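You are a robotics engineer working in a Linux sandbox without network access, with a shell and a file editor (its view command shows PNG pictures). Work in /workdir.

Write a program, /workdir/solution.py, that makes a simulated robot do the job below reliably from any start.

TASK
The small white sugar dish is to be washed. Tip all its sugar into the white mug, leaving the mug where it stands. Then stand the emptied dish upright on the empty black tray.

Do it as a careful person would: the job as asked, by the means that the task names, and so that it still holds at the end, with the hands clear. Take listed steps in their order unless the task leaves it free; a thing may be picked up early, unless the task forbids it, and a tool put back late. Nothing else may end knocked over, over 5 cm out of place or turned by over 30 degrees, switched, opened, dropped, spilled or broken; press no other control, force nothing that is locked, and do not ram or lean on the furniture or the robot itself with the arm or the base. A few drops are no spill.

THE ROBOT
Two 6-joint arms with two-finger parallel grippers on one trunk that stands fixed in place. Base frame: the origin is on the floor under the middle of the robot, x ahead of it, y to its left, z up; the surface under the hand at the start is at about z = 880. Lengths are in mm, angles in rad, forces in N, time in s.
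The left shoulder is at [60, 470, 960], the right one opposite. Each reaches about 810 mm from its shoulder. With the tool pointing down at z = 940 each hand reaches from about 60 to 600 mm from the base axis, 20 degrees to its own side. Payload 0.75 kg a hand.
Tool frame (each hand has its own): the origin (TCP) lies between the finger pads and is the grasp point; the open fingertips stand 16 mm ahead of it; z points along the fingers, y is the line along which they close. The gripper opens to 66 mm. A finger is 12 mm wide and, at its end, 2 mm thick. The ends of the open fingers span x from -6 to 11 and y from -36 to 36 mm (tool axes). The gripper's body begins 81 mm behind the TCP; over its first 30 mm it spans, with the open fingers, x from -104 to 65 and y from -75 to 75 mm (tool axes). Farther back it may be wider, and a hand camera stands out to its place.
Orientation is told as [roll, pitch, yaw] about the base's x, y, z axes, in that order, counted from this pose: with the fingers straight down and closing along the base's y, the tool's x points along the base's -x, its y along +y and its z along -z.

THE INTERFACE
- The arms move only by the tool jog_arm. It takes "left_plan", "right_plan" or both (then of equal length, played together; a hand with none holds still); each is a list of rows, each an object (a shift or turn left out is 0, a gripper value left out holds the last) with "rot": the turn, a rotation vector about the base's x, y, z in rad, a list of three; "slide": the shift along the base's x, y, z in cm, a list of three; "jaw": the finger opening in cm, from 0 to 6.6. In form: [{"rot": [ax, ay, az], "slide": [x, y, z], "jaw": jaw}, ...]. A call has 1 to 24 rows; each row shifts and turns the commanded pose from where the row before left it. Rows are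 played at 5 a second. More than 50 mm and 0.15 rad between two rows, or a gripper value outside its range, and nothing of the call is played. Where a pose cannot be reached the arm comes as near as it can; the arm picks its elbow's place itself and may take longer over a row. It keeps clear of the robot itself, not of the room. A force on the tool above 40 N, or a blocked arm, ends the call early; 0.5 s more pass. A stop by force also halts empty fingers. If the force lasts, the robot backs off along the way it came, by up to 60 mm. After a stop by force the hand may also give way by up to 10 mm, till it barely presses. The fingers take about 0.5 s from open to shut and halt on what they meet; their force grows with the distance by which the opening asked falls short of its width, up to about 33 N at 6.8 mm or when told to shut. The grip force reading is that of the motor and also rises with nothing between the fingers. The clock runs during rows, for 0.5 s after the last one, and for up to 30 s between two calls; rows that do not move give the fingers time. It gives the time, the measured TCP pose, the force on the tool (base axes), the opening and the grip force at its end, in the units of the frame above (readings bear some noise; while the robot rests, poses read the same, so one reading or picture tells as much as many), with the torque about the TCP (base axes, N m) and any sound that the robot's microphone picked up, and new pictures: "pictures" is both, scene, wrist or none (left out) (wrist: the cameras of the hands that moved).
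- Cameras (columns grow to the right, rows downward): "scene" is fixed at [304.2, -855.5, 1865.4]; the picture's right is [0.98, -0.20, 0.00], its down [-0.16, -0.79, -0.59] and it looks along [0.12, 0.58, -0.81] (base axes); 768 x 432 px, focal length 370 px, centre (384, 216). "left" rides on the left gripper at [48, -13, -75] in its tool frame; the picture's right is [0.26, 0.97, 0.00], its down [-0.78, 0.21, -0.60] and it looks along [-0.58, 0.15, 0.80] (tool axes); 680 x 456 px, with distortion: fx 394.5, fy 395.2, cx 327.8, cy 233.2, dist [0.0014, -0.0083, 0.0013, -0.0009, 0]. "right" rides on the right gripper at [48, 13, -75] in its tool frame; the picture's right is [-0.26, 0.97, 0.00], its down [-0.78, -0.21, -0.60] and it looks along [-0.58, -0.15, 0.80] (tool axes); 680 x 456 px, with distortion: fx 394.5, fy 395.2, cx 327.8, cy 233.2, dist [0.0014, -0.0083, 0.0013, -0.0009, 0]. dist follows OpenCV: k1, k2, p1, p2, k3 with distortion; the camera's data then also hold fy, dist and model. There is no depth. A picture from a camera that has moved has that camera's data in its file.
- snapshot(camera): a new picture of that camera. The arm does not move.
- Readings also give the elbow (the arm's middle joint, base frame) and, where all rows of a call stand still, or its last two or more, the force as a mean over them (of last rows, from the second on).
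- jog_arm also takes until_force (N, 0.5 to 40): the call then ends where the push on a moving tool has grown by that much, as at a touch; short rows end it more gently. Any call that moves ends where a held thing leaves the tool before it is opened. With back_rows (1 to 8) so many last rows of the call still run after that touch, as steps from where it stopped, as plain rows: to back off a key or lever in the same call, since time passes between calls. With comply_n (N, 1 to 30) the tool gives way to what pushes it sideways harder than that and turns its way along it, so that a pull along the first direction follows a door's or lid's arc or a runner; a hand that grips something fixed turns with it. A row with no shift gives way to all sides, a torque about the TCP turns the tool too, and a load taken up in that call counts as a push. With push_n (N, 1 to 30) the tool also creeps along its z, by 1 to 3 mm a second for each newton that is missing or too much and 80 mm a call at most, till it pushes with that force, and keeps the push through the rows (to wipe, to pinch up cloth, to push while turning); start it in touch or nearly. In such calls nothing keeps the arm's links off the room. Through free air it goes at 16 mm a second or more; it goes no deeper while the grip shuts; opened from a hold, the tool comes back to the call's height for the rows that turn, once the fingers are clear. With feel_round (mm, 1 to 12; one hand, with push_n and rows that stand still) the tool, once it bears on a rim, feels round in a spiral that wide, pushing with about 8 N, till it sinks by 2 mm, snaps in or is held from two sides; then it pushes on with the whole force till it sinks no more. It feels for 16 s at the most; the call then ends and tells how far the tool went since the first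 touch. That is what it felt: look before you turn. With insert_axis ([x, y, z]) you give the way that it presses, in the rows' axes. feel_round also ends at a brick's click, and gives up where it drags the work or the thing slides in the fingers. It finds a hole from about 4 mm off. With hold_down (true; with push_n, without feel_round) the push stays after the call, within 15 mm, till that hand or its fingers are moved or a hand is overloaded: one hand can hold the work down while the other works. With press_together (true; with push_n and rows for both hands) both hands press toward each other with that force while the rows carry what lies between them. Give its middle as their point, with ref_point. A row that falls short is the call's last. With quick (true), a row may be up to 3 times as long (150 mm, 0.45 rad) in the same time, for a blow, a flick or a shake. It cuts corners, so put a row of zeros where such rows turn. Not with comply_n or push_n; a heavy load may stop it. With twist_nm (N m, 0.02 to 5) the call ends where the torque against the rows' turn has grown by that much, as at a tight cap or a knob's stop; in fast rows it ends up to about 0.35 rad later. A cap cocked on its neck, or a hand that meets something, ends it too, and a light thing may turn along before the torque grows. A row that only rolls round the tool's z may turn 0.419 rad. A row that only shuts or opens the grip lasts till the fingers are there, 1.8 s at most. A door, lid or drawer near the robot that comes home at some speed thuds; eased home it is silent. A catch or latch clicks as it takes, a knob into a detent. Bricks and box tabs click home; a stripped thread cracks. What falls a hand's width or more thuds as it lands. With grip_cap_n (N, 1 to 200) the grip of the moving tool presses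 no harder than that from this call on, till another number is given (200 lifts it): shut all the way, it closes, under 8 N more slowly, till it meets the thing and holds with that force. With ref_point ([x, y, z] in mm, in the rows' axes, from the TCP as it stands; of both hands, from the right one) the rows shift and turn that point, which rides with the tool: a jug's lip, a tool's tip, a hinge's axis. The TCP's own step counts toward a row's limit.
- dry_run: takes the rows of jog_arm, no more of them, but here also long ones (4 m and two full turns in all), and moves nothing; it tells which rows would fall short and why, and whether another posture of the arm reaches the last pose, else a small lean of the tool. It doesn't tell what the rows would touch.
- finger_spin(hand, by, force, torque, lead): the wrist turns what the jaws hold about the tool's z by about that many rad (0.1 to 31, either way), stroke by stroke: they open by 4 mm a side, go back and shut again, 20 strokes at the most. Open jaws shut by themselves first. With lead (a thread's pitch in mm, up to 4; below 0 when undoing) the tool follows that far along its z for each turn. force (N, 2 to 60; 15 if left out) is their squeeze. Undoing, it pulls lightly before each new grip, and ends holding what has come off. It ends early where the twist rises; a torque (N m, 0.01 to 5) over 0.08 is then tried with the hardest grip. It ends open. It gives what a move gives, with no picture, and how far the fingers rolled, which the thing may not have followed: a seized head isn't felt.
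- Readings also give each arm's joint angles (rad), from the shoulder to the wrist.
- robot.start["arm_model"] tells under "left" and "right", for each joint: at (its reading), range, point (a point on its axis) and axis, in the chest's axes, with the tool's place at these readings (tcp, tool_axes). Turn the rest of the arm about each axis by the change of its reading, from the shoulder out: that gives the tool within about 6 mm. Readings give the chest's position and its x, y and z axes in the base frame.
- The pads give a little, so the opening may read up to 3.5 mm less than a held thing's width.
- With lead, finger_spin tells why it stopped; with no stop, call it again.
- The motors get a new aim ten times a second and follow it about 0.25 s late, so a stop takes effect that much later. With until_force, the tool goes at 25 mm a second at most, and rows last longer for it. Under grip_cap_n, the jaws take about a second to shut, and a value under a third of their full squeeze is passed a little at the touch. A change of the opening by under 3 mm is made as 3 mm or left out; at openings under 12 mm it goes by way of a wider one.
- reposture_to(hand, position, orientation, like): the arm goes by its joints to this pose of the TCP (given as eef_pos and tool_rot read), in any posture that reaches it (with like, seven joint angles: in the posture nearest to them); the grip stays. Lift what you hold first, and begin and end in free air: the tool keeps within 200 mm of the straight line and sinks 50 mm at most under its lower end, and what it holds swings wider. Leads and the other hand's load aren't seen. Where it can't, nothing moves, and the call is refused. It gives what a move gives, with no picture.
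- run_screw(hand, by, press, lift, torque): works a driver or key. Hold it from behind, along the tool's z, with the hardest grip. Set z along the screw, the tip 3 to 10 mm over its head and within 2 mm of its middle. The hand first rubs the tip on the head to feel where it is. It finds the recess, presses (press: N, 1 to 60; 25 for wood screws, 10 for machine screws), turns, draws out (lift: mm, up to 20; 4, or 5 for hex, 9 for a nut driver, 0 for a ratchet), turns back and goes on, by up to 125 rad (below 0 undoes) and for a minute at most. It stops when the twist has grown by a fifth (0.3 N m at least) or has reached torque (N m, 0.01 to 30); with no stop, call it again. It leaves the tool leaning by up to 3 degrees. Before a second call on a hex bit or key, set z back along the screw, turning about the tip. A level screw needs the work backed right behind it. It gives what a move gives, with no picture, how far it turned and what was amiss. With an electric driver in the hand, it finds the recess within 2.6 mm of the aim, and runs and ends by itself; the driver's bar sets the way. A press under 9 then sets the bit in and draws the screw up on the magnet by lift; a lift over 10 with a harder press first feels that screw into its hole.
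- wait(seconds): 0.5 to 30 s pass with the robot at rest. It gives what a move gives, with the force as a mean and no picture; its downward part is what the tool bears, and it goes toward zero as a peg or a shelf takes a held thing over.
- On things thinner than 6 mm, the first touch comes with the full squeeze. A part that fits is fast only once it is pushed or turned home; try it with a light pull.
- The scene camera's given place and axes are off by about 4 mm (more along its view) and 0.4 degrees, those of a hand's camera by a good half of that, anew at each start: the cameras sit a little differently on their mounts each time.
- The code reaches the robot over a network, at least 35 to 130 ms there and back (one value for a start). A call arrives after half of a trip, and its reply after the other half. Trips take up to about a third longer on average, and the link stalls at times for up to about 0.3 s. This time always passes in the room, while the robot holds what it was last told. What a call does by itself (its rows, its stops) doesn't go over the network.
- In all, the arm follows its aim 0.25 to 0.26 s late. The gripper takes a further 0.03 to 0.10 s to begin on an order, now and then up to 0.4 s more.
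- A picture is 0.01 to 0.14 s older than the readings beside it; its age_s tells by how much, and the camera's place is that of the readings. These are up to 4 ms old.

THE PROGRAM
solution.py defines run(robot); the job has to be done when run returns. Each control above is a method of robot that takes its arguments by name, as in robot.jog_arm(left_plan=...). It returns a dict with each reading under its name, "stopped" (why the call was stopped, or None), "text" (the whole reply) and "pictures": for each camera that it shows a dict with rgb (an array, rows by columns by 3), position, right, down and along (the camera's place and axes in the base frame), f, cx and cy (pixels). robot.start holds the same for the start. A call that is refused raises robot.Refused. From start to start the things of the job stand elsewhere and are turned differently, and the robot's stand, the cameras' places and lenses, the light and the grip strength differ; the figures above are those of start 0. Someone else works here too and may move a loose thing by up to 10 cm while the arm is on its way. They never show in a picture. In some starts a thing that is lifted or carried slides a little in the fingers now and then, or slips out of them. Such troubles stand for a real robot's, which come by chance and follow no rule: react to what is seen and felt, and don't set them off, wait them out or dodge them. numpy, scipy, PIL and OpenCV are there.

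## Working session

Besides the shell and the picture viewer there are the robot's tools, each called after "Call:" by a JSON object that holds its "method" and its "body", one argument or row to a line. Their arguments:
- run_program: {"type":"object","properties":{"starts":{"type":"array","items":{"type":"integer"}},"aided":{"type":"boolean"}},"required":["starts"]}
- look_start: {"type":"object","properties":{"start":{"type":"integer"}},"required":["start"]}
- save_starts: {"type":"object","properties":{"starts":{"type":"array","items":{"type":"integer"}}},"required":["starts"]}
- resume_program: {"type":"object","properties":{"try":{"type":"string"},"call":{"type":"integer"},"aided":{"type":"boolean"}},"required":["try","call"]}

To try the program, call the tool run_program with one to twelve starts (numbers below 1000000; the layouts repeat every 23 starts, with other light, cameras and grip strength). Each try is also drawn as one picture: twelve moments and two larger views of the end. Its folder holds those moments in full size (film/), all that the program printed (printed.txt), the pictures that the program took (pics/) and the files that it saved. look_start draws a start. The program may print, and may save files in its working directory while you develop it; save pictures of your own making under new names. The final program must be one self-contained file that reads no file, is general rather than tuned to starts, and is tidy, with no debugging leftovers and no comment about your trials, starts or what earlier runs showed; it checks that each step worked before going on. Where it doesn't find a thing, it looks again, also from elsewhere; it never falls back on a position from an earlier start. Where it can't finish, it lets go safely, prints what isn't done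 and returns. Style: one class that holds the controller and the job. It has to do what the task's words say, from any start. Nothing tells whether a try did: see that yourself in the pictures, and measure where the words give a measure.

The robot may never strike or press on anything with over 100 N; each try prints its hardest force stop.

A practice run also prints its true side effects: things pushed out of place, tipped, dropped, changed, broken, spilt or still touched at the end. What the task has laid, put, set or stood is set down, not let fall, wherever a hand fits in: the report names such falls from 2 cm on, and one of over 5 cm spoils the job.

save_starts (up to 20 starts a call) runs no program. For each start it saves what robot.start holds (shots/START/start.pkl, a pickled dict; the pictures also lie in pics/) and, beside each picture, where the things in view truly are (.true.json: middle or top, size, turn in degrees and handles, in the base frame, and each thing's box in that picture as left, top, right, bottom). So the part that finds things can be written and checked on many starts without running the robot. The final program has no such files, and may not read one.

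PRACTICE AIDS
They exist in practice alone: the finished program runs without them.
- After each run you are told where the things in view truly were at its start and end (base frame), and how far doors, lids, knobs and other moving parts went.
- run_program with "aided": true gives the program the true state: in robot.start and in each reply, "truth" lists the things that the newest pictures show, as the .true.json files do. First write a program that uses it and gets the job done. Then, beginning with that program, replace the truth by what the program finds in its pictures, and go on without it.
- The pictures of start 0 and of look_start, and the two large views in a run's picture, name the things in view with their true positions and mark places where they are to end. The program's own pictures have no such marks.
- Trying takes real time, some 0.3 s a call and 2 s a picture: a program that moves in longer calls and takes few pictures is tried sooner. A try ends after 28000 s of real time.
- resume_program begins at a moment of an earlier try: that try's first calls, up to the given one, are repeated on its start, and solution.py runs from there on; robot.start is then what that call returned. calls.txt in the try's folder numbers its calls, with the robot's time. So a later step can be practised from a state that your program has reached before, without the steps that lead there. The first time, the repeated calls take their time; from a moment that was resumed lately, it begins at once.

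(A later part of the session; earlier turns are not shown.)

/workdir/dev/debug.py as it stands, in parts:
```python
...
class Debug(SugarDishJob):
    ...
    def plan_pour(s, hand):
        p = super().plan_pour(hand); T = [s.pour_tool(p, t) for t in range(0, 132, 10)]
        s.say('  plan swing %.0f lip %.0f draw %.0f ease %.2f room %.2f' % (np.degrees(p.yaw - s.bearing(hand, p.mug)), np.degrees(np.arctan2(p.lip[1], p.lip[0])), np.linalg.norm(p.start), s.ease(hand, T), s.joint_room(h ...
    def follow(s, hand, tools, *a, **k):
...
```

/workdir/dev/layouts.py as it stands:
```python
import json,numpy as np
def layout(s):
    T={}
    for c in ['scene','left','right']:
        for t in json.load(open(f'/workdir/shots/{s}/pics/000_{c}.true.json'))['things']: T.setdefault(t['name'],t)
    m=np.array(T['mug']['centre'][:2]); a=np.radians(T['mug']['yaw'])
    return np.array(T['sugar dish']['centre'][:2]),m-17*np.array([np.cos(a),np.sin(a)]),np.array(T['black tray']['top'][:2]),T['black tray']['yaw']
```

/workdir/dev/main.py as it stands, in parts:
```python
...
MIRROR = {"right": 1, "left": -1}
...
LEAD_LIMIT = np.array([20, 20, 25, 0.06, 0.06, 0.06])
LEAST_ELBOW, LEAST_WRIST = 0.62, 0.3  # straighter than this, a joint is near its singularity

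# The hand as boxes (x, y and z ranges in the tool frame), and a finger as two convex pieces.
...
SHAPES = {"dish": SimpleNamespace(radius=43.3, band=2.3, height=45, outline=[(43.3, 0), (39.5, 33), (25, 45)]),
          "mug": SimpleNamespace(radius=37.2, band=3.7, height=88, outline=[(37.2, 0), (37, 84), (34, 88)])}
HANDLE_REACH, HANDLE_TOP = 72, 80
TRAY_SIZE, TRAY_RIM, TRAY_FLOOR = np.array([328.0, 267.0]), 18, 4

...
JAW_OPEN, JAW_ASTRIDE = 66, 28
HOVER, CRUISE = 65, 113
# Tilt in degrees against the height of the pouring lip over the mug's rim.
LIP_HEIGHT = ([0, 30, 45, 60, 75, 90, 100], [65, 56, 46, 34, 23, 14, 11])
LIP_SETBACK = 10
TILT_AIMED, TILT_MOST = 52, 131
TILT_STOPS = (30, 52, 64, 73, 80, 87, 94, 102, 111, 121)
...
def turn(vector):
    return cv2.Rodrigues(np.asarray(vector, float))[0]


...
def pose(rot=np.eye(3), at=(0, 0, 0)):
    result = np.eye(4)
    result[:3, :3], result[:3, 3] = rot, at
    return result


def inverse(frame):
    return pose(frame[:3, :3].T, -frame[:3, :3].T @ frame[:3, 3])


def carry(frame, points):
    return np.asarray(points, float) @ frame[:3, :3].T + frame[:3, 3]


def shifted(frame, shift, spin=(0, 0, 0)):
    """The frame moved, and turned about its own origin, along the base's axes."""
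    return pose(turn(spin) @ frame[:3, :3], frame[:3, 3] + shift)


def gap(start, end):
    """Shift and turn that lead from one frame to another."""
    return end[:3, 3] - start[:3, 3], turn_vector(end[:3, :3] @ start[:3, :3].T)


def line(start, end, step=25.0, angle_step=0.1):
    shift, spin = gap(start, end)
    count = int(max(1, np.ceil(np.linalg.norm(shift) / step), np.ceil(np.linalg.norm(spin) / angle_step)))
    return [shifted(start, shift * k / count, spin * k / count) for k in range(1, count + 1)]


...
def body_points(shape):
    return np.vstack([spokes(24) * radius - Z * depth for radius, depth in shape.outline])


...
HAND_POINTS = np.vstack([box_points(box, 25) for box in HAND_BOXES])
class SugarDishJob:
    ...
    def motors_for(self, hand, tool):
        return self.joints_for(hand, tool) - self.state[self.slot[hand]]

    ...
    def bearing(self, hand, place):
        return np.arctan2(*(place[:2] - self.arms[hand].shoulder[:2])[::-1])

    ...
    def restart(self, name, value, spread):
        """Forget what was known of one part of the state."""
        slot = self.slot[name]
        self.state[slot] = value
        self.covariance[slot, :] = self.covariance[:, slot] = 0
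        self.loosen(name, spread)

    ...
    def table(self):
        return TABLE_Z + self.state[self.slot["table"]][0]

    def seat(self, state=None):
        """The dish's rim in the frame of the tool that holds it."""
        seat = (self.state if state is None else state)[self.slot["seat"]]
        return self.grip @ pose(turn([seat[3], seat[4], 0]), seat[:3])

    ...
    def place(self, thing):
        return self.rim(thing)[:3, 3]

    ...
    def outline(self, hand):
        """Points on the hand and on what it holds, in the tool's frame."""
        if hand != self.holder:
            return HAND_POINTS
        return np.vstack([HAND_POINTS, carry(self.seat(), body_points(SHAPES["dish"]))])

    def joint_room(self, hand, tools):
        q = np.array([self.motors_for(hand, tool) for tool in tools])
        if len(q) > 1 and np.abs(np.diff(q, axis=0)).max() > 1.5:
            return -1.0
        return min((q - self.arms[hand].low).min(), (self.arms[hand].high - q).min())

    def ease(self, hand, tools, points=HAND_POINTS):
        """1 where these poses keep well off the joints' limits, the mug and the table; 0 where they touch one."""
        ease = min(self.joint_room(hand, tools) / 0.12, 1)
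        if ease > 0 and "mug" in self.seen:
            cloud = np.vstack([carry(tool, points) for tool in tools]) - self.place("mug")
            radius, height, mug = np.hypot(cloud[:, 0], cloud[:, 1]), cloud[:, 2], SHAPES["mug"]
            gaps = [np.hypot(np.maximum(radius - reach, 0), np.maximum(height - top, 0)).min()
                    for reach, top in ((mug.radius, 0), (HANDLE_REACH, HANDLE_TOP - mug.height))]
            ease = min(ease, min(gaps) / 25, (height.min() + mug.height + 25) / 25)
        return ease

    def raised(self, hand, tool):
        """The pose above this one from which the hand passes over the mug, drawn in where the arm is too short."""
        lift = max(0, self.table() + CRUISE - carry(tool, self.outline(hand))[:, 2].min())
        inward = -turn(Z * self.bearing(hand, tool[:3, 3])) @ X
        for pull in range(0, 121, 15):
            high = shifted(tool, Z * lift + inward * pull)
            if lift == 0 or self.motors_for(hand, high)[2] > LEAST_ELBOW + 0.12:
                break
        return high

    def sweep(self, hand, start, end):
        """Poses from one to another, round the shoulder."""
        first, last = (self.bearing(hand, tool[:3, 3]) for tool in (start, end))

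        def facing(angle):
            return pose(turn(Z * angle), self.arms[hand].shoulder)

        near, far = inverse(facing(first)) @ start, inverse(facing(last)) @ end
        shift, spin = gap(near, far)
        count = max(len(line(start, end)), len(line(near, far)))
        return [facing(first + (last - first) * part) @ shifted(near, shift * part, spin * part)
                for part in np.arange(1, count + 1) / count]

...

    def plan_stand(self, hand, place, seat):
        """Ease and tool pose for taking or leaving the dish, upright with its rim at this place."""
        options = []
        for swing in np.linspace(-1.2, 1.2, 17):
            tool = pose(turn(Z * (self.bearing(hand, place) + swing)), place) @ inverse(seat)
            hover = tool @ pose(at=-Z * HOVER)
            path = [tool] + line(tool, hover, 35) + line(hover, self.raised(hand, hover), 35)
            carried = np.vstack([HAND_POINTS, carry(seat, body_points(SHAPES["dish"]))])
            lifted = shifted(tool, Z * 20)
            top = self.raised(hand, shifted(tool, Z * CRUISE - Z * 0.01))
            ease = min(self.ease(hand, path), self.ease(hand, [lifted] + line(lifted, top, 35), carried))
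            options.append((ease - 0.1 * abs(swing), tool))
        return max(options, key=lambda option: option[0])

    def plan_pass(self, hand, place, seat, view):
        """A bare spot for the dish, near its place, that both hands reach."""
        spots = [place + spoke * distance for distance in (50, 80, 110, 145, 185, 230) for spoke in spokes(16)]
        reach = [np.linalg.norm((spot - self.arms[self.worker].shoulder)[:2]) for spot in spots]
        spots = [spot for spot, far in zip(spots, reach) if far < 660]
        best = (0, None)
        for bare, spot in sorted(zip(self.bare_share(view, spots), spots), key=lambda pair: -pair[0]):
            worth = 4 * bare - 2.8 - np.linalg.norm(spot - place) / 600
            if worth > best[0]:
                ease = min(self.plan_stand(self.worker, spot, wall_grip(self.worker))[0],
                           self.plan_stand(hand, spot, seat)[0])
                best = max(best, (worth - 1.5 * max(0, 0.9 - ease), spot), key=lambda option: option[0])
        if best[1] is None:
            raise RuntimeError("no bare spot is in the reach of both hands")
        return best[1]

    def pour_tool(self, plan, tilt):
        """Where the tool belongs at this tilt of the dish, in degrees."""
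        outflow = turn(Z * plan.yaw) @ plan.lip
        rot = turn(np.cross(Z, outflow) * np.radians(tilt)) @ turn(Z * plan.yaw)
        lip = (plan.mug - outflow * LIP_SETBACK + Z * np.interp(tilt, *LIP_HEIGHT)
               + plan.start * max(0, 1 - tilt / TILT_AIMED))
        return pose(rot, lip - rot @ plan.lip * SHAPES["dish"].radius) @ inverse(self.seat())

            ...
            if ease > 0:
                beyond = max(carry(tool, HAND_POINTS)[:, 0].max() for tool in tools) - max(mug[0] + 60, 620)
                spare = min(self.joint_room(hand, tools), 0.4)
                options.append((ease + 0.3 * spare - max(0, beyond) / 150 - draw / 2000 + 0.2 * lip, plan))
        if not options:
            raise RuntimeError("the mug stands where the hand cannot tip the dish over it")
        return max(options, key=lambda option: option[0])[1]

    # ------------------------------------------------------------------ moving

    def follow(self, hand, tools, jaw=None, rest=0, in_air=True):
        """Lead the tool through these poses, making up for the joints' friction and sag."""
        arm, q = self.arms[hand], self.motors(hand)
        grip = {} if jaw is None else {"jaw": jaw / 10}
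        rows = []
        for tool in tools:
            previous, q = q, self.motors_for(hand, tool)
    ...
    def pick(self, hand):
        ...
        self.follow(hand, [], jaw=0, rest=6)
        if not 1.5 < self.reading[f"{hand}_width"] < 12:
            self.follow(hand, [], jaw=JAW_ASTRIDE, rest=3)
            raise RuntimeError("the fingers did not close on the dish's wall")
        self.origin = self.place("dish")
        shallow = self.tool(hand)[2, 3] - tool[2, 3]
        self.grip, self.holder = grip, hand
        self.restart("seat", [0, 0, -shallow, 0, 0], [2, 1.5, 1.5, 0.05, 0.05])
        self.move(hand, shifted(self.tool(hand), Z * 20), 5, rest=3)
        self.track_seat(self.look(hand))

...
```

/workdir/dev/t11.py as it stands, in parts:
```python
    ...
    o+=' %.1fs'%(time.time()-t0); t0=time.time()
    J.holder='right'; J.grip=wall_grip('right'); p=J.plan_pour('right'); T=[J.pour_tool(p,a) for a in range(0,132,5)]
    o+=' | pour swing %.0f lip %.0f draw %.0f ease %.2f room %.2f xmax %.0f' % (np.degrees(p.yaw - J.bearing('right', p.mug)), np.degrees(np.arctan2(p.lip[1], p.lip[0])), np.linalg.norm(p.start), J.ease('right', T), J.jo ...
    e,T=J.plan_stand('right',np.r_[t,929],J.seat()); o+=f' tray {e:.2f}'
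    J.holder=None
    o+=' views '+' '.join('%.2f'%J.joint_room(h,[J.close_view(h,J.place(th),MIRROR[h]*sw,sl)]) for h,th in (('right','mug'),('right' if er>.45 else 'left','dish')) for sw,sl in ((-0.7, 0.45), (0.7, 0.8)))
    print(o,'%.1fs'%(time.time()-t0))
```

```bash
cd /workdir; python - <<'E'
s=open('dev/main.py').read()
s=s.replace("LEAST_ELBOW, LEAST_WRIST = 0.62, 0.3  # straighter than this, a joint is near its singularity\n","LEAST_ELBOW, LEAST_WRIST = 0.56, 0.3  # straighter than this, a joint is near its singularity\nWRIST_REACH = 587\n")
s=s.replace("HANDLE_REACH, HANDLE_TOP = 72, 80\n","MUG_ENVELOPE = [(37, 0), (58, 7), (72, 20)]  # with its handle on any side\n")
s=s.replace("LIP_HEIGHT = ([0, 30, 45, 60, 75, 90, 100], [65, 56, 46, 34, 23, 14, 11])","LIP_HEIGHT = ([0, 30, 45, 60, 75, 90, 102, 111, 121, 131], [68, 56, 45, 33, 21, 13, 12, 17, 28, 40])")
s=s.replace('''            gaps = [np.hypot(np.maximum(radius - reach, 0), np.maximum(height - top, 0)).min()
                    for reach, top in ((mug.radius, 0), (HANDLE_REACH, HANDLE_TOP - mug.height))]
''','''            gaps = [np.hypot(np.maximum(radius - reach, 0), np.maximum(height + depth, 0)).min()
                    for reach, depth in MUG_ENVELOPE]
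''')
a=s.index('    def raised('); b=s.index('    def sweep(')
s=s[:a]+'''    def drawn_in(self, hand, tool):
        """The pose, drawn toward the shoulder by as much as the arm is too short for it."""
        wrist = tool[:3, 3] - tool[:3, 2] * self.arms[hand].hand - self.arms[hand].shoulder
        most = np.sqrt(max(WRIST_REACH ** 2 - wrist[2] ** 2, 1))
        return shifted(tool, wrist * (X + Y) * min(0, most / np.hypot(*wrist[:2]) - 1))

    def raised(self, hand, tool, points=None):
        """The pose above this one from which the hand and its load pass over the mug."""
        lift = self.table() + CRUISE - carry(tool, self.outline(hand) if points is None else points)[:, 2].min()
        return self.drawn_in(hand, shifted(tool, Z * lift)) if lift > 0 else tool

'''+s[b:]
a=s.index('    def plan_stand('); b=s.index('    def plan_pass(')
s=s[:a]+'''    def plan_stand(self, hand, place, seat):
        """Ease and tool pose for taking or leaving the dish, upright with its rim at this place."""
        options = []
        loaded = np.vstack([HAND_POINTS, carry(seat, body_points(SHAPES["dish"]))])
        for swing in np.linspace(-1.2, 1.2, 17):
            tool = pose(turn(Z * (self.bearing(hand, place) + swing)), place) @ inverse(seat)
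            hover, lifted = tool @ pose(at=-Z * HOVER), shifted(tool, Z * LIFT_OFF)
            empty = [tool] + line(tool, hover, 35) + line(hover, self.raised(hand, hover, HAND_POINTS), 35)
            full = [lifted] + line(lifted, self.raised(hand, lifted, loaded), 35)
            options.append((min(self.ease(hand, empty), self.ease(hand, full, loaded)) - 0.1 * abs(swing), tool))
        return max(options, key=lambda option: option[0])

'''+s[b:]
s=s.replace("HOVER, CRUISE = 65, 113","HOVER, LIFT_OFF, CRUISE = 65, 20, 113")
s=s.replace("shifted(self.tool(hand), Z * 20), 5, rest=3)","shifted(self.tool(hand), Z * LIFT_OFF), 5, rest=3)")
a=s.index('    def pour_tool('); b=s.index('    # ------------------------------------------------------------------ moving')
s=s[:a]+'''    def pour_tool(self, plan, tilt, drawn=True):
        """Where the tool belongs at this tilt of the dish, in degrees."""
        outflow = turn(Z * plan.yaw) @ plan.lip
        rot = turn(np.cross(Z, outflow) * np.radians(tilt)) @ turn(Z * plan.yaw)
        lip = plan.mug - outflow * LIP_SETBACK + Z * np.interp(tilt, *LIP_HEIGHT)
        tool = pose(rot, lip - rot @ plan.lip * SHAPES["dish"].radius) @ inverse(self.seat())
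        return self.drawn_in(self.holder, tool) if drawn else tool

    def plan_pour(self, hand):
        """The way of tipping that best keeps off the joints' limits, the mug and whatever stands behind it."""
        mug, options = self.place("mug"), []
        for swing, lip in product(np.radians(np.arange(-75, 61, 7.5)), np.radians([50, 60, 70, 80, 90])):
            plan = SimpleNamespace(mug=mug, yaw=self.bearing(hand, mug) + MIRROR[hand] * swing,
                                   lip=turn(-Z * MIRROR[hand] * lip) @ X)
            tools = [self.pour_tool(plan, tilt) for tilt in (0, *TILT_STOPS, TILT_MOST)]
            ease = self.ease(hand, tools)
            early, flowing = (max(np.linalg.norm(gap(self.pour_tool(plan, tilt), self.pour_tool(plan, tilt, False))[0])
                                  for tilt in tilts) for tilts in ((55,), (73, 95, 115)))
            if ease > 0.15 and flowing < 6:
                beyond = max(carry(tool, HAND_POINTS)[:, 0].max() for tool in tools) - max(mug[0] + 50, 620)
                wrist = min(self.motors_for(hand, tool)[4] for tool in tools)
                worth = ease + 0.4 * min(wrist, 0.7) - max(0, beyond) / 150 - early / 80 - 0.3 * abs(lip - 1.25)
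                options.append((worth, plan))
        if not options:
            raise RuntimeError("the mug stands where the hand cannot tip the dish over it")
        return max(options, key=lambda option: option[0])[1]

'''+s[b:]
open('dev/main.py','w').write(s)
s=open('dev/t11.py').read()
s=s.replace("np.linalg.norm(p.start)","np.linalg.norm(gap(J.pour_tool(p,55),J.pour_tool(p,55,False))[0])").replace("    o+=' views '","    if 0: o+=' views '")
s+='''
J.holder='right'
for m in [(660,-50),(640,-120),(680,-200),(700,-300),(300,-280),(280,-150),(300,0),(650,-280),(500,50),(560,20),(400,-330)]:
    if sys.argv[1]=='0': break
    J.restart('mug',[*m,0],[1,1,1]); o=f'{m} r {np.hypot(m[0]-60,m[1]+470):.0f}'
    try: p=J.plan_pour('right')
    except RuntimeError: print(o,'none'); continue
    T=[J.pour_tool(p,a) for a in range(0,132,5)]
    print(o,'pour swing %.0f lip %.0f draw %.0f ease %.2f room %.2f xmax %.0f' % (np.degrees(p.yaw - J.bearing('right', p.mug)), np.degrees(np.arctan2(p.lip[1], p.lip[0])), np.linalg.norm(gap(J.pour_tool(p,55),J.pour_tool(p,55,False))[0]), J.ease('right', T), J.joint_room('right', T),max(carry(x,HAND_POINTS)[:,0].max() for x in T)))
'''
open('dev/t11.py','w').write(s)
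s=open('dev/debug.py').read()
s=s.replace("np.linalg.norm(p.start)","np.linalg.norm(gap(s.pour_tool(p,55),s.pour_tool(p,55,False))[0])")
open('dev/debug.py','w').write(s)
E
python dev/t11.py 0 12 & python dev/t11.py 12 23 > /tmp/o2; wait; cat /tmp/o2
```

```text
 0 d[484. 147.] m[ 521. -200.] right -3.03 sw   0 left  1.00 sw   0 spot [484.   2.] bare 1.00 e 1.00 0.1s | pour swing -53 lip -60 draw 0 ease 1.00 room 0.14 xmax 616 tray 1.00 0.3s
 1 d[386. -11.] m[ 383. -167.] right  1.00 sw   0 left  1.00 sw   0 0.0s | pour swing -53 lip -60 draw 0 ease 1.00 room 0.49 xmax 503 tray 1.00 0.2s
 2 d[400. -34.] m[588. -60.] right  1.00 sw  -0 left  1.00 sw   0 0.0s | pour swing -38 lip -90 draw 2 ease 0.50 room 0.08 xmax 634 tray 1.00 0.2s
 3 d[320.  34.] m[ 506. -132.] right  1.00 sw   0 left  1.00 sw   0 0.0s | pour swing -60 lip -60 draw 0 ease 1.00 room 0.14 xmax 600 tray 1.00 0.2s
 4 d[301.  10.] m[ 489. -180.] right  1.00 sw   0 left  1.00 sw   0 0.0s | pour swing -53 lip -60 draw 0 ease 1.00 room 0.14 xmax 591 tray 1.00 0.3s
 5 d[470. 189.] m[ 434. -136.] right -3.03 sw   0 left  1.00 sw   0 spot [367.  86.] bare 1.00 e 1.00 0.1s | pour swing -53 lip -60 draw 0 ease 1.00 room 0.22 xmax 551 tray 1.00 0.3s
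 6 d[370.  92.] m[ 586. -182.] right  1.00 sw   0 left  1.00 sw   0 0.0s | pour swing -60 lip -60 draw 0 ease 1.00 room 0.14 xmax 663 tray 1.00 0.2s
 7 d[383.  12.] m[ 531. -101.] right  1.00 sw   0 left  1.00 sw  -0 0.0s | pour swing -60 lip -60 draw 0 ease 1.00 room 0.14 xmax 627 tray 1.00 0.3s
 8 d[303. 117.] m[ 353. -167.] right  1.00 sw   0 left  1.00 sw   0 0.0s | pour swing -53 lip -60 draw 0 ease 1.00 room 0.49 xmax 477 tray 1.00 0.2s
 9 d[385. 175.] m[ 456. -168.] right -3.03 sw   0 left  1.00 sw   0 spot [427.  73.] bare 0.99 e 1.00 0.1s | pour swing -53 lip -60 draw 0 ease 1.00 room 0.25 xmax 566 tray 1.00 0.2s
10 d[381.  12.] m[ 395. -113.] right  0.43 sw   0 left  0.43 sw   9 spot [455.  43.] bare 0.96 e 0.98 0.4s | pour swing -53 lip -60 draw 0 ease 1.00 room 0.33 xmax 521 tray 1.00 0.3s
11 d[516. 100.] m[ 529. -115.] right -3.03 sw   0 left  1.00 sw   0 spot [382.  45.] bare 1.00 e 1.00 0.1s | pour swing -60 lip -60 draw 0 ease 1.00 room 0.14 xmax 622 tray 1.00 0.2s
12 d[506. 125.] m[ 426. -229.] right -3.03 sw   0 left  1.00 sw   0 spot [404.  83.] bare 1.00 e 1.00 0.1s | pour swing -53 lip -60 draw 0 ease 1.00 room 0.49 xmax 527 tray 1.00 0.3s
13 d[348. 131.] m[ 484. -132.] right  1.00 sw   0 left  1.00 sw   0 0.0s | pour swing -60 lip -60 draw 0 ease 1.00 room 0.14 xmax 580 tray 1.00 0.3s
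14 d[389. 124.] m[ 560. -212.] right  0.98 sw   9 left  1.00 sw   0 0.0s | pour swing -60 lip -60 draw 0 ease 1.00 room 0.14 xmax 637 tray 1.00 0.2s
15 d[359. 159.] m[ 338. -126.] right  0.76 sw  26 left  1.00 sw   0 0.0s | pour swing -53 lip -60 draw 0 ease 1.00 room 0.49 xmax 472 tray 1.00 0.3s
16 d[402.  22.] m[ 459. -114.] right  1.00 sw   0 left  1.00 sw   0 0.0s | pour swing -53 lip -60 draw 0 ease 1.00 room 0.14 xmax 576 tray 1.00 0.3s
17 d[493. 144.] m[ 549. -148.] right -3.03 sw   0 left  1.00 sw  -0 spot [415.  66.] bare 0.99 e 1.00 0.1s | pour swing -68 lip -60 draw 0 ease 1.00 room 0.14 xmax 624 tray 1.00 0.2s
18 d[459.   5.] m[ 427. -150.] right  1.00 sw  -0 left  1.00 sw   0 0.0s | pour swing -53 lip -60 draw 0 ease 1.00 room 0.35 xmax 543 tray 1.00 0.3s
19 d[495. 118.] m[ 404. -150.] right -3.04 sw   0 left  1.00 sw   0 spot [393.  76.] bare 1.00 e 1.00 0.1s | pour swing -53 lip -60 draw 0 ease 1.00 room 0.48 xmax 523 tray 1.00 0.3s
20 d[306. 108.] m[ 357. -170.] right  1.00 sw   0 left  1.00 sw  -0 0.0s | pour swing -53 lip -60 draw 0 ease 1.00 room 0.49 xmax 480 tray 1.00 0.2s
21 d[447. 144.] m[464. -93.] right -3.03 sw   0 left  1.00 sw  -0 spot [313.  89.] bare 1.00 e 1.00 0.1s | pour swing -60 lip -60 draw 0 ease 1.00 room 0.14 xmax 570 tray 1.00 0.3s
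22 d[407.  77.] m[ 556. -166.] right  1.00 sw   0 left  1.00 sw   0 0.0s | pour swing -60 lip -60 draw 0 ease 1.00 room 0.14 xmax 637 tray 1.00 0.2s
(660, -50) r 732 none
(640, -120) r 677 pour swing -30 lip -90 draw 9 ease 0.50 room 0.14 xmax 688
(680, -200) r 676 pour swing -22 lip -90 draw 8 ease 0.50 room 0.14 xmax 728
(700, -300) r 662 pour swing -38 lip -80 draw 15 ease 0.65 room 0.14 xmax 746
(300, -280) r 306 pour swing -60 lip -60 draw 0 ease 1.00 room 0.43 xmax 396
(280, -150) r 388 pour swing -53 lip -60 draw 0 ease 1.00 room 0.49 xmax 424
(300, 0) r 528 pour swing -53 lip -60 draw 0 ease 1.00 room 0.14 xmax 458
(650, -280) r 620 pour swing -45 lip -70 draw 0 ease 0.83 room 0.14 xmax 715
(500, 50) r 681 pour swing -22 lip -90 draw 13 ease 0.50 room 0.14 xmax 610
(560, 20) r 700 pour swing -38 lip -90 draw 33 ease 0.50 room 0.10 xmax 623
(400, -330) r 368 pour swing -53 lip -60 draw 0 ease 1.00 room 0.49 xmax 478
```

```bash
cd /workdir; python - <<'E'
s=open('dev/main.py').read()
s=s.replace('''            full = [lifted] + line(lifted, self.raised(hand, lifted, loaded), 35)
            options.append((min(self.ease(hand, empty), self.ease(hand, full, loaded)) - 0.1 * abs(swing), tool))
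''','''            top = self.raised(hand, lifted, loaded)
            upright = np.linalg.norm(gap(lifted, top)[0][:2]) < 5
            full = self.ease(hand, line(lifted, top, 25), HAND_POINTS if upright else loaded)
            options.append((min(self.ease(hand, empty), full) - 0.1 * abs(swing), tool))
''')
open('dev/main.py','w').write(s)
E
cat dev/main.py dev/debug.py > solution.py
```

```text
(no output)
```

Call:
{"method": "run_program", "body": {
  "starts": [1,5],
  "aided": true
}}

```text
start 1: the program ran to its end; ended at 100 s after 77 calls; force stops 0; side effects: none; picture: runs/008_start1/film.png
truly, at the start (base frame, mm): sugar dish middle [386.0, -11.0, 903.0], turned 111.0 degrees; mug middle [400.0, -170.0, 924.0], turned -10.0 degrees; black tray top [449.0, -453.0, 884.0], turned -28.0 degrees; serving tray middle [449.0, -453.0, 889.0], turned -28.0 degrees; kettle switch middle [633.0, 413.0, 918.0], turned to 0.0 degrees (shut 0.0, open 14.0); kettle lid middle [731.0, 465.0, 1095.0], turned to -0.0 degrees (shut 0.0, open 82.0)
truly, at the end (base frame, mm): sugar dish middle [445.0, -450.0, 906.0], turned 55.0 degrees; mug middle [400.0, -170.0, 924.0], turned -10.0 degrees; black tray top [449.0, -453.0, 884.0], turned -28.0 degrees; serving tray middle [449.0, -453.0, 889.0], turned -28.0 degrees
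truly, parts that move: kettle switch turns from 0 (shut) to 14 (open) degrees: 0 at the start, 0 to 0 on the way, 0 at the end; kettle lid turns from 0 (shut) to 82 (open) degrees: -0 at the start, -0 to -0 on the way, -0 at the end; top drawer slides from 0 (shut) to 370 (open) mm: 0 at the start, 0 to 0 on the way, 0 at the end
6 5.6] room 0.00 F [0.7, 1.5, 4.4] w 3.9
[ 58  71.2]   right seat --  (m0.44 s0.18 u0.5) [ 4.8  1.4 -9.6  5.1  2.5] err [6.4 6.8 6.4] tilt 121.2/114 w 3.9 grain 0.008
[ 61  77.9]     right n25 at [ 367.1  -79.6 1041.5] miss [-2.4 -0.6 -4.2] 1.3 lead [2.6 1.3 9.9] room 0.54 F [-6.4, -17.5, -6.3] w 3.9
[ 61  77.9] put_on_tray
[ 62  77.9]   tray ['scene'] 0.92 [ 453.1 -448.1] [449.0, -453.0, 884.0]
[ 62  77.9] set_down right
[ 63  81.5]     right n14 at [ 448.1 -408.4 1043.5] miss [1.9 0.5 5.3] 1.4 lead [0.6 0.8 4.6] room 0.50 F [12.0, 6.0, 2.6] w 3.9
[ 64  83.4]     right n5 at [ 443.  -410.   961.4] miss [-3.3 -1.   2.2] 0.2 lead [3.9 1.8 2.5] room 0.26 F [1.0, -0.7, 6.7] w 3.9
[ 65  83.4]   right seat --  (m0.10 s0.17 u0.9) [ 4.8  1.4 -9.6  5.1  2.5] err [ 9.  -0.2 -4. ] tilt 0.1/7 w 3.9 grain 0.000
[ 66  85.2]     right n4 at [ 447.7 -408.4  937.5] miss [ 1.5  0.5 -1.8] 0.5 lead [2.4 1.3 4.2] room 0.20 F [0.0, 1.3, 6.2] w 3.9
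[ 67  86.2]     right n1 at [ 444.1 -409.3  937.7] miss [-2.2 -0.4 -1.6] 0.8 lead [4.5 1.6 5.7] room 0.20 F [5.0, -0.1, -9.8] w 3.9
[ 68  87.1]     right n1 at [ 446.8 -409.8  940.6] miss [ 0.6 -0.9  1.4] 0.6 lead [4.  2.5 4.4] room 0.20 F [1.6, -0.4, -4.9] w 3.9
[ 69  88.1]     right n1 at [ 446.8 -408.3  940.2] miss [0.5 0.6 1. ] 0.4 lead [3.4 1.8 3.4] room 0.20 F [-1.8, 0.1, -2.4] w 3.9
[ 70  90.1]     right n5 at [ 446.1 -408.4  926.6] miss [-0.2  0.5 -1.1] 0.1 lead [3.4 1.8 3.4] room 0.17 F [0.6, 1.5, 6.2] w 3.9
[ 71  91.6]     right n0 at [ 446.1 -407.9  925.9] miss [0. 0. 0.] 0.0 lead [3.4 1.8 3.4] room 0.00 F [-1.2, 0.6, 4.0] w 27.8
[ 72  93.6]     right n7 at [ 407.9 -400.9  981.2] miss [-0.1 -0.5  0.1] 0.2 lead [3.5 2.4 3.2] room 0.19 F [2.6, -2.4, -8.6] w 27.8
[ 73  94.8]     right n3 at [ 408.6 -399.7 1019.8] miss [ 0.7  1.2 -1. ] 0.3 lead [2.8 1.2 4.2] room 0.41 F [2.4, -1.0, -8.9] w 27.8
[ 74  97.1]     right n7 at [ 405.5 -452.1 1078.7] miss [ 2.4 -1.4  1.9] 0.7 lead [0.3 2.6 2.3] room 0.58 F [-12.3, -0.7, -8.5] w 65.8
[ 75  97.1]   right dish --  ring0.52 (m0.49 s1.00 u1.9) [ 453.  -447.6  933.3] err [8.  2.4 4.8] tilt 0.0/0
[ 75  97.1] locate dish
[ 76  97.1]   scene dish OK  ring0.56 (m0.68 s0.88 u1.2) [ 448.5 -448.2  933.3] err [3.5 1.8 4.8] tilt 0.0/0
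[ 76  97.1] stand_by right
[ 77  99.7]     right n6 at [ 319.7 -453.3 1173.2] miss [1.  2.6 2.3] 0.5 lead [-0.7  0.1  0. ] room 0.40 F [2.1, -1.0, -6.8] w 65.8
Done.
[ 77  99.7] dq [  0.3   8.9 -20.3  -9.8  10.2 128.4  -2.1   3.9   0.6  -4.4  -6.2  87.2] table 884.3

start 5: the program ran to its end; ended at 583 s after 519 calls; force stops 0; side effects: none; picture: runs/008_start5/film.png
truly, at the start (base frame, mm): sugar dish middle [470.0, 189.0, 903.0], turned 152.0 degrees; mug middle [432.0, -153.0, 924.0], turned -98.0 degrees; black tray top [487.0, -468.0, 884.0], turned 99.0 degrees; kettle switch middle [634.0, 462.0, 918.0], turned to 0.0 degrees (shut 0.0, open 14.0)
truly, at the end (base frame, mm): sugar dish middle [511.0, -464.0, 906.0], turned 104.0 degrees; mug middle [432.0, -153.0, 924.0], turned -98.0 degrees; black tray top [487.0, -468.0, 884.0], turned 99.0 degrees; serving tray middle [487.0, -468.0, 889.0], turned 99.0 degrees
truly, parts that move: kettle switch turns from 0 (shut) to 14 (open) degrees: 0 at the start, 0 to 0 on the way, 0 at the end; top drawer slides from 0 (shut) to 370 (open) mm: 0 at the start, 0 to 0 on the way, 0 at the end
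426.1 -400.9  966.4] miss [ 1.  -1.   1.7] 0.7 lead [6.4 0.5 1.9] room 0.32 F [13.4, 6.0, -4.6] w 27.9
[503 564.8]     right n4 at [ 425.  -400.5 1019. ] miss [-1.1  0.4 -2.3] 0.2 lead [ 7.4 -0.   4.3] room 0.38 F [1.4, -1.8, -9.5] w 27.9
[504 567.9]     right n11 at [ 434.2 -457.2 1072.6] miss [ 1.4 -0.7  0.8] 1.9 lead [6.3 0.7 3.9] room 0.37 F [-14.8, 1.0, -8.7] w 66.0
[505 567.9]   right dish --  ring0.58 (m0.82 s1.00 u6.4) [ 483.2 -454.7  928. ] err [-27.8   9.3  -0.5] tilt 0.0/0
[505 567.9] locate dish
[506 567.9]   scene dish --  ring0.55 (m0.77 s1.00 u5.6) [ 483.2 -454.7  928. ] err [-27.8   9.3  -0.5] tilt 0.0/0
[507 567.9]   left dish --  ring0.35 (m0.33 s1.00 u5.4) [ 483.2 -454.7  928. ] err [-27.8   9.3  -0.5] tilt 0.0/0
[508 567.9]   right dish --  ring0.59 (m0.83 s1.00 u6.4) [ 483.2 -454.7  928. ] err [-27.8   9.3  -0.5] tilt 0.0/0
[508 567.9] stand_by left
[509 570.3]     left n2 at [ 180.7  208.3 1224.9] miss [-1.2 -0.1  0. ] 0.3 lead [2.  0.  0.2] room 0.89 F [5.6, -6.5, 8.6] w 66.0
[509 570.3] stand_by right
[510 572.7]     right n7 at [ 327.3 -459.6 1181.4] miss [2.2 1.3 3.4] 0.6 lead [ 4.  -0.7  0.4] room 0.49 F [2.7, -0.6, -9.0] w 66.0
[511 572.7]   scene dish --  ring0.48 (m0.72 s1.00 u5.5) [ 483.2 -454.7  928. ] err [-27.8   9.3  -0.5] tilt 0.0/0
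[512 572.7]   left dish --  (m0.45 s1.00 u5.1) [ 483.2 -454.7  928. ] err [-27.8   9.3  -0.5] tilt 0.0/0
[513 572.7]   right dish --  ring0.62 (m0.74 s1.00 u6.2) [ 483.2 -454.7  928. ] err [-27.8   9.3  -0.5] tilt 0.0/0
[513 572.7] stand_by left
[514 576.0]     left n8 at [ 282.2  338.9 1224.9] miss [ 3.5  2.3 -2.9] 1.1 lead [-1.4 -2.2  3.2] room 0.46 F [-7.8, -3.2, -12.4] w 66.0
[514 576.0] stand_by right
[515 579.2]     right n11 at [ 256.7 -588.3 1192.5] miss [-0.1 -3.2  0.1] 1.0 lead [4.1 2.3 0.5] room 0.31 F [-2.8, 6.6, -11.2] w 66.0
[516 579.2]   scene dish --  ring0.48 (m0.66 s1.00 u5.5) [ 483.2 -454.7  928. ] err [-27.8   9.3  -0.5] tilt 0.0/0
[517 579.2]   left dish --  (m0.48 s1.00 u4.2) [ 483.2 -454.7  928. ] err [-27.8   9.3  -0.5] tilt 0.0/0
[518 579.2]   right dish --  ring0.52 (m0.66 s1.00 u6.3) [ 483.2 -454.7  928. ] err [-27.8   9.3  -0.5] tilt 0.0/0
Setback: the dish is not to be seen standing upright.
[518 579.2] stand_by right
[519 583.1]     right n11 at [ 321.5 -458.2 1173.6] miss [-0.4  2.8 -1.1] 1.2 lead [ 4.3 -0.6  1.4] room 0.33 F [-9.9, -2.2, -13.0] w 66.0
Not done.
[519 583.1] dq [-28.6  -0.4  12.   82.7   4.4 -39.8 -18.5  -8.9   4.7  64.  -11.3 -15.7] table 879.0
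```

```bash
cd /workdir; head -110 runs/008_start1/printed.txt | cut -c1-200
```

```text
[  0   0.0] survey
[  0   0.0]   scene mug OK  ring1.00 (m1.00 s1.00 u0.3) [ 388.8 -178.2  968.3] err [  5.6 -11.2   0.3] tilt 0.0/0
[  0   0.0]   scene dish OK  ring0.88 (m0.68 s1.00 u0.3) [390.7 -25.7 925.6] err [  4.7 -14.7   0.1] tilt 0.0/0
[  0   0.0]   tray ['scene'] 0.94 [ 455.2 -454.9] [449.0, -453.0, 884.0]
[  0   0.0]   tray ['scene'] 0.47 [708.4 535.1] [449.0, -453.0, 884.0]
[  0   0.0] locate dish
[  1   0.0]   scene dish OK  ring0.85 (m0.71 s1.00 u0.3) [391.  -27.2 925.8] err [  5.  -16.2   0.3] tilt 0.0/0
[  1   0.0] stand_by left
[  2   5.0]     left n15 at [ 190.4  215.3 1215. ] miss [-0.2 -0.5 -0.1] 0.2 lead [0.2 0.5 0.1] room 0.33 F [5.2, -6.8, 12.0] w 66.0
[  2   5.0] inspect right mug
[  3   7.6]     right n8 at [ 337.  -183.7 1107.8] miss [-2.2 -1.4 -4.5] 0.9 lead [2.2 1.4 4.5] room 0.15 F [-9.2, -9.6, -7.0] w 66.0
[  4   7.6]   right mug OK  ring0.90 (m0.97 s1.00 u2.5) [ 382.1 -171.1  970. ] err [-1.1 -4.1  2. ] tilt 0.0/0
[  4   7.6]   right dish --  (m0.90 s0.12 u0.9) [383.4 -15.9 927. ] err [-2.6 -4.9  1.5] tilt 0.0/0
[  5  12.6]     right n18 at [ 373.  -266.6 1086.9] miss [ 1.5  0.2 -0.7] 1.2 lead [0.6 1.2 5.1] room 0.51 F [-4.3, -0.7, -0.7] w 66.0
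[  6  12.6]   right mug OK  ring0.99 (m1.00 s1.00 u3.1) [ 380.4 -175.5  970.7] err [-2.9 -8.5  2.7] tilt 0.0/0
[  6  12.6]   right dish OK  ring0.75 (m0.76 s1.00 u1.4) [384.5 -22.1 928.5] err [ -1.5 -11.1   3. ] tilt 0.0/0
[  6  12.6] inspect right dish
[  7  17.4]     right n17 at [ 306.9  -40.1 1056. ] miss [-2.5  1.4 -3.2] 1.7 lead [ 3.1 -0.2  8.4] room 0.54 F [-7.0, -17.4, -8.2] w 66.0
[  8  17.4]   right mug OK  ring0.63 (m1.00 s0.45 u3.0) [ 382.8 -171.2  972.9] err [-0.4 -4.2  4.9] tilt 0.0/0
[  8  17.4]   right dish OK  ring0.72 (m0.68 s1.00 u0.5) [385.1 -16.1 930.1] err [-0.9 -5.1  4.6] tilt 0.0/0
[  9  22.1]     right n17 at [ 397.3 -113.8 1047.2] miss [ 3.5 -1.9 -0.5] 1.4 lead [-0.4  1.7  8.9] room 0.60 F [-13.9, -9.9, -7.7] w 66.0
[ 10  22.1]   right dish OK  ring0.87 (m0.85 s1.00 u2.7) [387.6 -14.9 928.1] err [ 1.6 -3.9  2.6] tilt 0.0/0
[ 10  22.1] pick right
[ 11  25.4]     right n12 at [ 327.   -17.6 1020.2] miss [-1.8 -1.4  2.5] 1.1 lead [1.4 3.1 6.5] room 0.54 F [-3.1, -7.4, 2.6] w 66.0
[ 12  27.0]     right n3 at [329.4 -17.4 972. ] miss [ 0.7 -1.2 -0.3] 0.3 lead [0.7 4.4 6.8] room 0.40 F [-0.1, 2.0, 7.1] w 66.0
[ 13  27.0]   right dish OK  ring0.48 (m0.62 s0.88 u2.4) [388.5 -14.2 929.1] err [ 2.5 -3.2  3.6] tilt 0.0/0
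[ 14  27.0]   scene mug OK  ring1.00 (m1.00 s1.00 u0.2) [ 386.3 -169.3  971.5] err [ 3.  -2.3  3.5] tilt 0.0/0
[ 15  28.9]     right n3 at [340.3  -5.4 946.2] miss [-1.4 -2.  -1.3] 0.2 lead [2.1 6.4 8.1] room 0.35 F [-7.5, -12.4, 1.1] w 28.1
[ 16  29.9]     right n1 at [341.9  -2.3 946.8] miss [ 0.2  1.1 -0.7] 0.2 lead [1.9 5.3 8.8] room 0.35 F [-8.1, -13.3, -1.9] w 28.1
[ 17  31.6]     right n5 at [355.5   9.6 917.3] miss [ 0.5 -0.2 -2. ] 0.2 lead [ 1.4  5.6 10.8] room 0.30 F [-7.0, -13.0, 1.3] w 28.1
[ 18  32.6]     right n1 at [355.6  10.5 919.3] miss [0.6 0.6 0. ] 0.4 lead [ 0.9  4.9 10.8] room 0.30 F [0.7, 2.5, -2.0] w 28.1
[ 19  34.6]     right n0 at [356.2  10.9 920.1] miss [0. 0. 0.] 0.0 lead [ 0.9  4.9 10.8] room 0.00 F [2.1, 4.5, 0.2] w 3.9
[ 20  36.5]     right n4 at [355.6  10.  931.3] miss [-0.6 -0.9 -8.7] 0.6 lead [ 1.5  5.8 19.4] room 0.32 F [1.1, 2.3, -10.6] w 3.9
[ 21  36.5]   right seat --  (-) [ 0.   0.  -0.8  0.   0. ] err [ 6.5 -1.4  3.5] tilt 0.8/1 w 3.9 grain 0.000
[ 21  36.5] pour
[ 21  36.5] locate mug
[ 22  36.5]   scene mug OK  ring1.00 (m1.00 s1.00 u0.2) [ 386.3 -169.3  971.5] err [ 3.  -2.2  3.5] tilt 0.0/0
[ 22  36.5]   plan swing -53 lip -60 draw 0 ease 1.00 room 0.49
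[ 23  39.0]     right n6 at [ 358.4   13.7 1031.9] miss [ 2.8  3.7 -1.5] 0.3 lead [-1.3  2.1 20.9] room 0.40 F [1.0, 0.8, -9.9] w 3.9
[ 24  42.4]     right n12 at [ 373.2  -77.9 1044. ] miss [-1.7  0.9 11.3] 1.3 lead [0.3 1.2 9.7] room 0.64 F [-9.2, -17.6, -7.3] w 3.9
[ 25  42.4]   right seat --  (-) [ 0.   0.  -0.8  0.   0. ] err [ 4.7 -4.3  4.1] tilt 1.2/2 w 3.9 grain 0.000
[ 27  42.4]   scene mug OK  ring0.93 (m0.97 s1.00 u0.2) [ 386.2 -169.2  971.5] err [ 2.9 -2.2  3.5] tilt 0.0/0
[ 27  42.4]   left mug OK  ring0.39 (m0.72 s0.35 u1.2) [ 386.1 -169.2  971.6] err [ 2.9 -2.1  3.6] tilt 0.0/0
[ 28  45.1]     right n6 at [ 377.3  -83.9 1055. ] miss [ 0.5  0.5 -4.1] 0.8 lead [-0.2  0.8 13.8] room 0.68 F [10.2, 16.2, 3.8] w 3.9
[ 29  45.1]   right seat --  (-) [ 0.   0.  -0.8  0.   0. ] err [ 4.8 -4.5  2.7] tilt 30.1/29 w 3.9 grain 0.007
[ 31  45.1]   scene mug OK  ring0.86 (m0.93 s1.00 u0.2) [ 386.1 -169.1  971.6] err [ 2.8 -2.   3.6] tilt 0.0/0
[ 31  45.1]   left mug OK  ring0.37 (m0.56 s0.29 u0.2) [ 386.  -169.   971.6] err [ 2.8 -2.   3.6] tilt 0.0/0
[ 32  47.7]     right n5 at [ 383.5 -101.4 1069.4] miss [ 0.9 -1.1  1.8] 0.2 lead [-1.1  1.8 12. ] room 0.56 F [11.8, 12.8, 3.3] w 3.9
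[ 33  47.7]   right seat --  (-) [ 0.   0.  -0.8  0.   0. ] err [ 5.2 -4.2  2.1] tilt 51.9/51 w 3.9 grain 0.212
[ 35  47.7]   scene mug OK  ring0.90 (m0.95 s0.84 u0.2) [ 386.  -169.   971.6] err [ 2.7 -1.9  3.6] tilt 0.0/0
[ 35  47.7]   left mug OK  ring0.56 (m0.68 s0.46 u0.5) [ 385.8 -168.8  971.7] err [ 2.6 -1.8  3.7] tilt 0.0/0
[ 36  50.3]     right n6 at [ 386.3 -110.9 1070.6] miss [-0.6  1.3  2.2] 0.4 lead [-0.5  0.5  9.8] room 0.50 F [14.3, 10.6, 1.8] w 3.9
[ 37  50.3]   right seat --  (-) [ 0.   0.  -0.8  0.   0. ] err [ 5.1 -3.1  1.8] tilt 64.3/63 w 3.9 grain 0.559
[ 39  50.3]   scene mug OK  ring0.76 (m0.98 s0.50 u0.1) [ 385.8 -168.8  971.7] err [ 2.5 -1.8  3.7] tilt 0.0/0
[ 39  50.3]   left mug OK  ring0.54 (m0.61 s0.43 u0.2) [ 385.7 -168.8  971.8] err [ 2.5 -1.7  3.8] tilt 0.0/0
[ 40  52.8]     right n5 at [ 391.6 -122.9 1066.6] miss [ 1.  -0.5 -0.5] 0.2 lead [-1.5  1.  10.3] room 0.49 F [12.7, 10.4, -1.1] w 3.9
[ 41  52.8]   right seat --  (m0.44 s0.14 u2.4) [ 0.   0.  -0.8  0.   0. ] err [ 4.7 -2.8  1.6] tilt 72.9/72 w 3.9 grain 0.613
[ 43  52.8]   scene mug --  ring0.31 (m0.96 s0.20 u0.1) [ 385.7 -168.8  971.8] err [ 2.5 -1.7  3.8] tilt 0.0/0
[ 43  52.8]   left mug --  ring0.45 (m0.49 s0.33 u0.2) [ 385.7 -168.8  971.8] err [ 2.5 -1.7  3.8] tilt 0.0/0
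[ 44  55.8]     right n7 at [ 393.  -132.8 1065.3] miss [-0.7 -1.8 -0.9] 0.3 lead [-0.8  2.8 11.2] room 0.50 F [1.1, 2.9, 3.3] w 3.9
[ 45  55.8]   right seat --  (-) [ 0.   0.  -0.8  0.   0. ] err [ 4.2 -2.1  2. ] tilt 80.3/79 w 3.9 grain 0.948
[ 47  55.8]   left mug --  ring0.44 (m0.38 s0.28 u0.1) [ 385.7 -168.8  971.8] err [ 2.5 -1.7  3.8] tilt 0.0/0
[ 48  58.7]     right n7 at [ 395.  -139.2 1067.2] miss [-2.   0.6  2.5] 0.2 lead [1.2 2.1 8.6] room 0.55 F [1.8, 1.8, 3.9] w 3.9
[ 49  58.7]   right seat OK  (m0.53 s0.13 u1.7) [ 1.2  0.7 -6.9  3.3  3.4] err [3.4 3.4 3.4] tilt 91.4/86 w 3.9 grain 1.000
[ 50  61.1]     right n7 at [ 401.6 -152.9 1065.2] miss [ 1.2 -0.1  2. ] 0.4 lead [-0.   2.2  6.7] room 0.56 F [-0.9, 1.6, 4.1] w 3.9
[ 51  61.1]   right seat --  (m0.32 s0.15 u1.4) [ 1.2  0.7 -6.9  3.3  3.4] err [3.1 3.7 3. ] tilt 93.8/88 w 3.9 grain 1.000
[ 52  63.8]     right n8 at [ 403.3 -163.1 1061.4] miss [-0.8  0.1 -0.4] 0.3 lead [0.8 2.2 7.1] room 0.64 F [-0.2, 1.0, 4.6] w 3.9
[ 53  63.8]   right seat --  (m0.47 s0.17 u1.4) [ 1.2  0.7 -6.9  3.3  3.4] err [3.9 3.9 4.5] tilt 101.9/96 w 3.9 grain 1.000
[ 54  66.6]     right n9 at [ 408.9 -173.8 1064.3] miss [0.6 0.7 0.3] 0.4 lead [0.2 1.5 6.8] room 0.75 F [0.9, 1.7, 5.3] w 3.9
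[ 55  66.6]   right seat OK  (m0.53 s0.17 u1.8) [ 4.8  1.4 -9.6  5.1  2.5] err [6.8 7.5 4.8] tilt 112.5/105 w 3.9 grain 0.943
[ 56  69.6]     right n10 at [ 410.  -188.4 1071.5] miss [0.  0.9 1.2] 0.4 lead [0.2 0.6 5.6] room 0.87 F [0.2, 1.7, 5.2] w 3.9
[ 57  71.2]     right n0 at [ 409.9 -188.5 1071.1] miss [0. 0. 0.] 0.0 lead [0.2 0.6 5.6] room 0.00 F [0.7, 1.5, 4.4] w 3.9
[ 58  71.2]   right seat --  (m0.44 s0.18 u0.5) [ 4.8  1.4 -9.6  5.1  2.5] err [6.4 6.8 6.4] tilt 121.2/114 w 3.9 grain 0.008
[ 61  77.9]     right n25 at [ 367.1  -79.6 1041.5] miss [-2.4 -0.6 -4.2] 1.3 lead [2.6 1.3 9.9] room 0.54 F [-6.4, -17.5, -6.3] w 3.9
[ 61  77.9] put_on_tray
[ 62  77.9]   tray ['scene'] 0.92 [ 453.1 -448.1] [449.0, -453.0, 884.0]
[ 62  77.9] set_down right
[ 63  81.5]     right n14 at [ 448.1 -408.4 1043.5] miss [1.9 0.5 5.3] 1.4 lead [0.6 0.8 4.6] room 0.50 F [12.0, 6.0, 2.6] w 3.9
[ 64  83.4]     right n5 at [ 443.  -410.   961.4] miss [-3.3 -1.   2.2] 0.2 lead [3.9 1.8 2.5] room 0.26 F [1.0, -0.7, 6.7] w 3.9
[ 65  83.4]   right seat --  (m0.10 s0.17 u0.9) [ 4.8  1.4 -9.6  5.1  2.5] err [ 9.  -0.2 -4. ] tilt 0.1/7 w 3.9 grain 0.000
[ 66  85.2]     right n4 at [ 447.7 -408.4  937.5] miss [ 1.5  0.5 -1.8] 0.5 lead [2.4 1.3 4.2] room 0.20 F [0.0, 1.3, 6.2] w 3.9
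[ 67  86.2]     right n1 at [ 444.1 -409.3  937.7] miss [-2.2 -0.4 -1.6] 0.8 lead [4.5 1.6 5.7] room 0.20 F [5.0, -0.1, -9.8] w 3.9
[ 68  87.1]     right n1 at [ 446.8 -409.8  940.6] miss [ 0.6 -0.9  1.4] 0.6 lead [4.  2.5 4.4] room 0.20 F [1.6, -0.4, -4.9] w 3.9
[ 69  88.1]     right n1 at [ 446.8 -408.3  940.2] miss [0.5 0.6 1. ] 0.4 lead [3.4 1.8 3.4] room 0.20 F [-1.8, 0.1, -2.4] w 3.9
[ 70  90.1]     right n5 at [ 446.1 -408.4  926.6] miss [-0.2  0.5 -1.1] 0.1 lead [3.4 1.8 3.4] room 0.17 F [0.6, 1.5, 6.2] w 3.9
[ 71  91.6]     right n0 at [ 446.1 -407.9  925.9] miss [0. 0. 0.] 0.0 lead [3.4 1.8 3.4] room 0.00 F [-1.2, 0.6, 4.0] w 27.8
[ 72  93.6]     right n7 at [ 407.9 -400.9  981.2] miss [-0.1 -0.5  0.1] 0.2 lead [3.5 2.4 3.2] room 0.19 F [2.6, -2.4, -8.6] w 27.8
[ 73  94.8]     right n3 at [ 408.6 -399.7 1019.8] miss [ 0.7  1.2 -1. ] 0.3 lead [2.8 1.2 4.2] room 0.41 F [2.4, -1.0, -8.9] w 27.8
[ 74  97.1]     right n7 at [ 405.5 -452.1 1078.7] miss [ 2.4 -1.4  1.9] 0.7 lead [0.3 2.6 2.3] room 0.58 F [-12.3, -0.7, -8.5] w 65.8
[ 75  97.1]   right dish --  ring0.52 (m0.49 s1.00 u1.9) [ 453.  -447.6  933.3] err [8.  2.4 4.8] tilt 0.0/0
[ 75  97.1] locate dish
[ 76  97.1]   scene dish OK  ring0.56 (m0.68 s0.88 u1.2) [ 448.5 -448.2  933.3] err [3.5 1.8 4.8] tilt 0.0/0
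[ 76  97.1] stand_by right
[ 77  99.7]     right n6 at [ 319.7 -453.3 1173.2] miss [1.  2.6 2.3] 0.5 lead [-0.7  0.1  0. ] room 0.40 F [2.1, -1.0, -6.8] w 65.8
Done.
[ 77  99.7] dq [  0.3   8.9 -20.3  -9.8  10.2 128.4  -2.1   3.9   0.6  -4.4  -6.2  87.2] table 884.3
```

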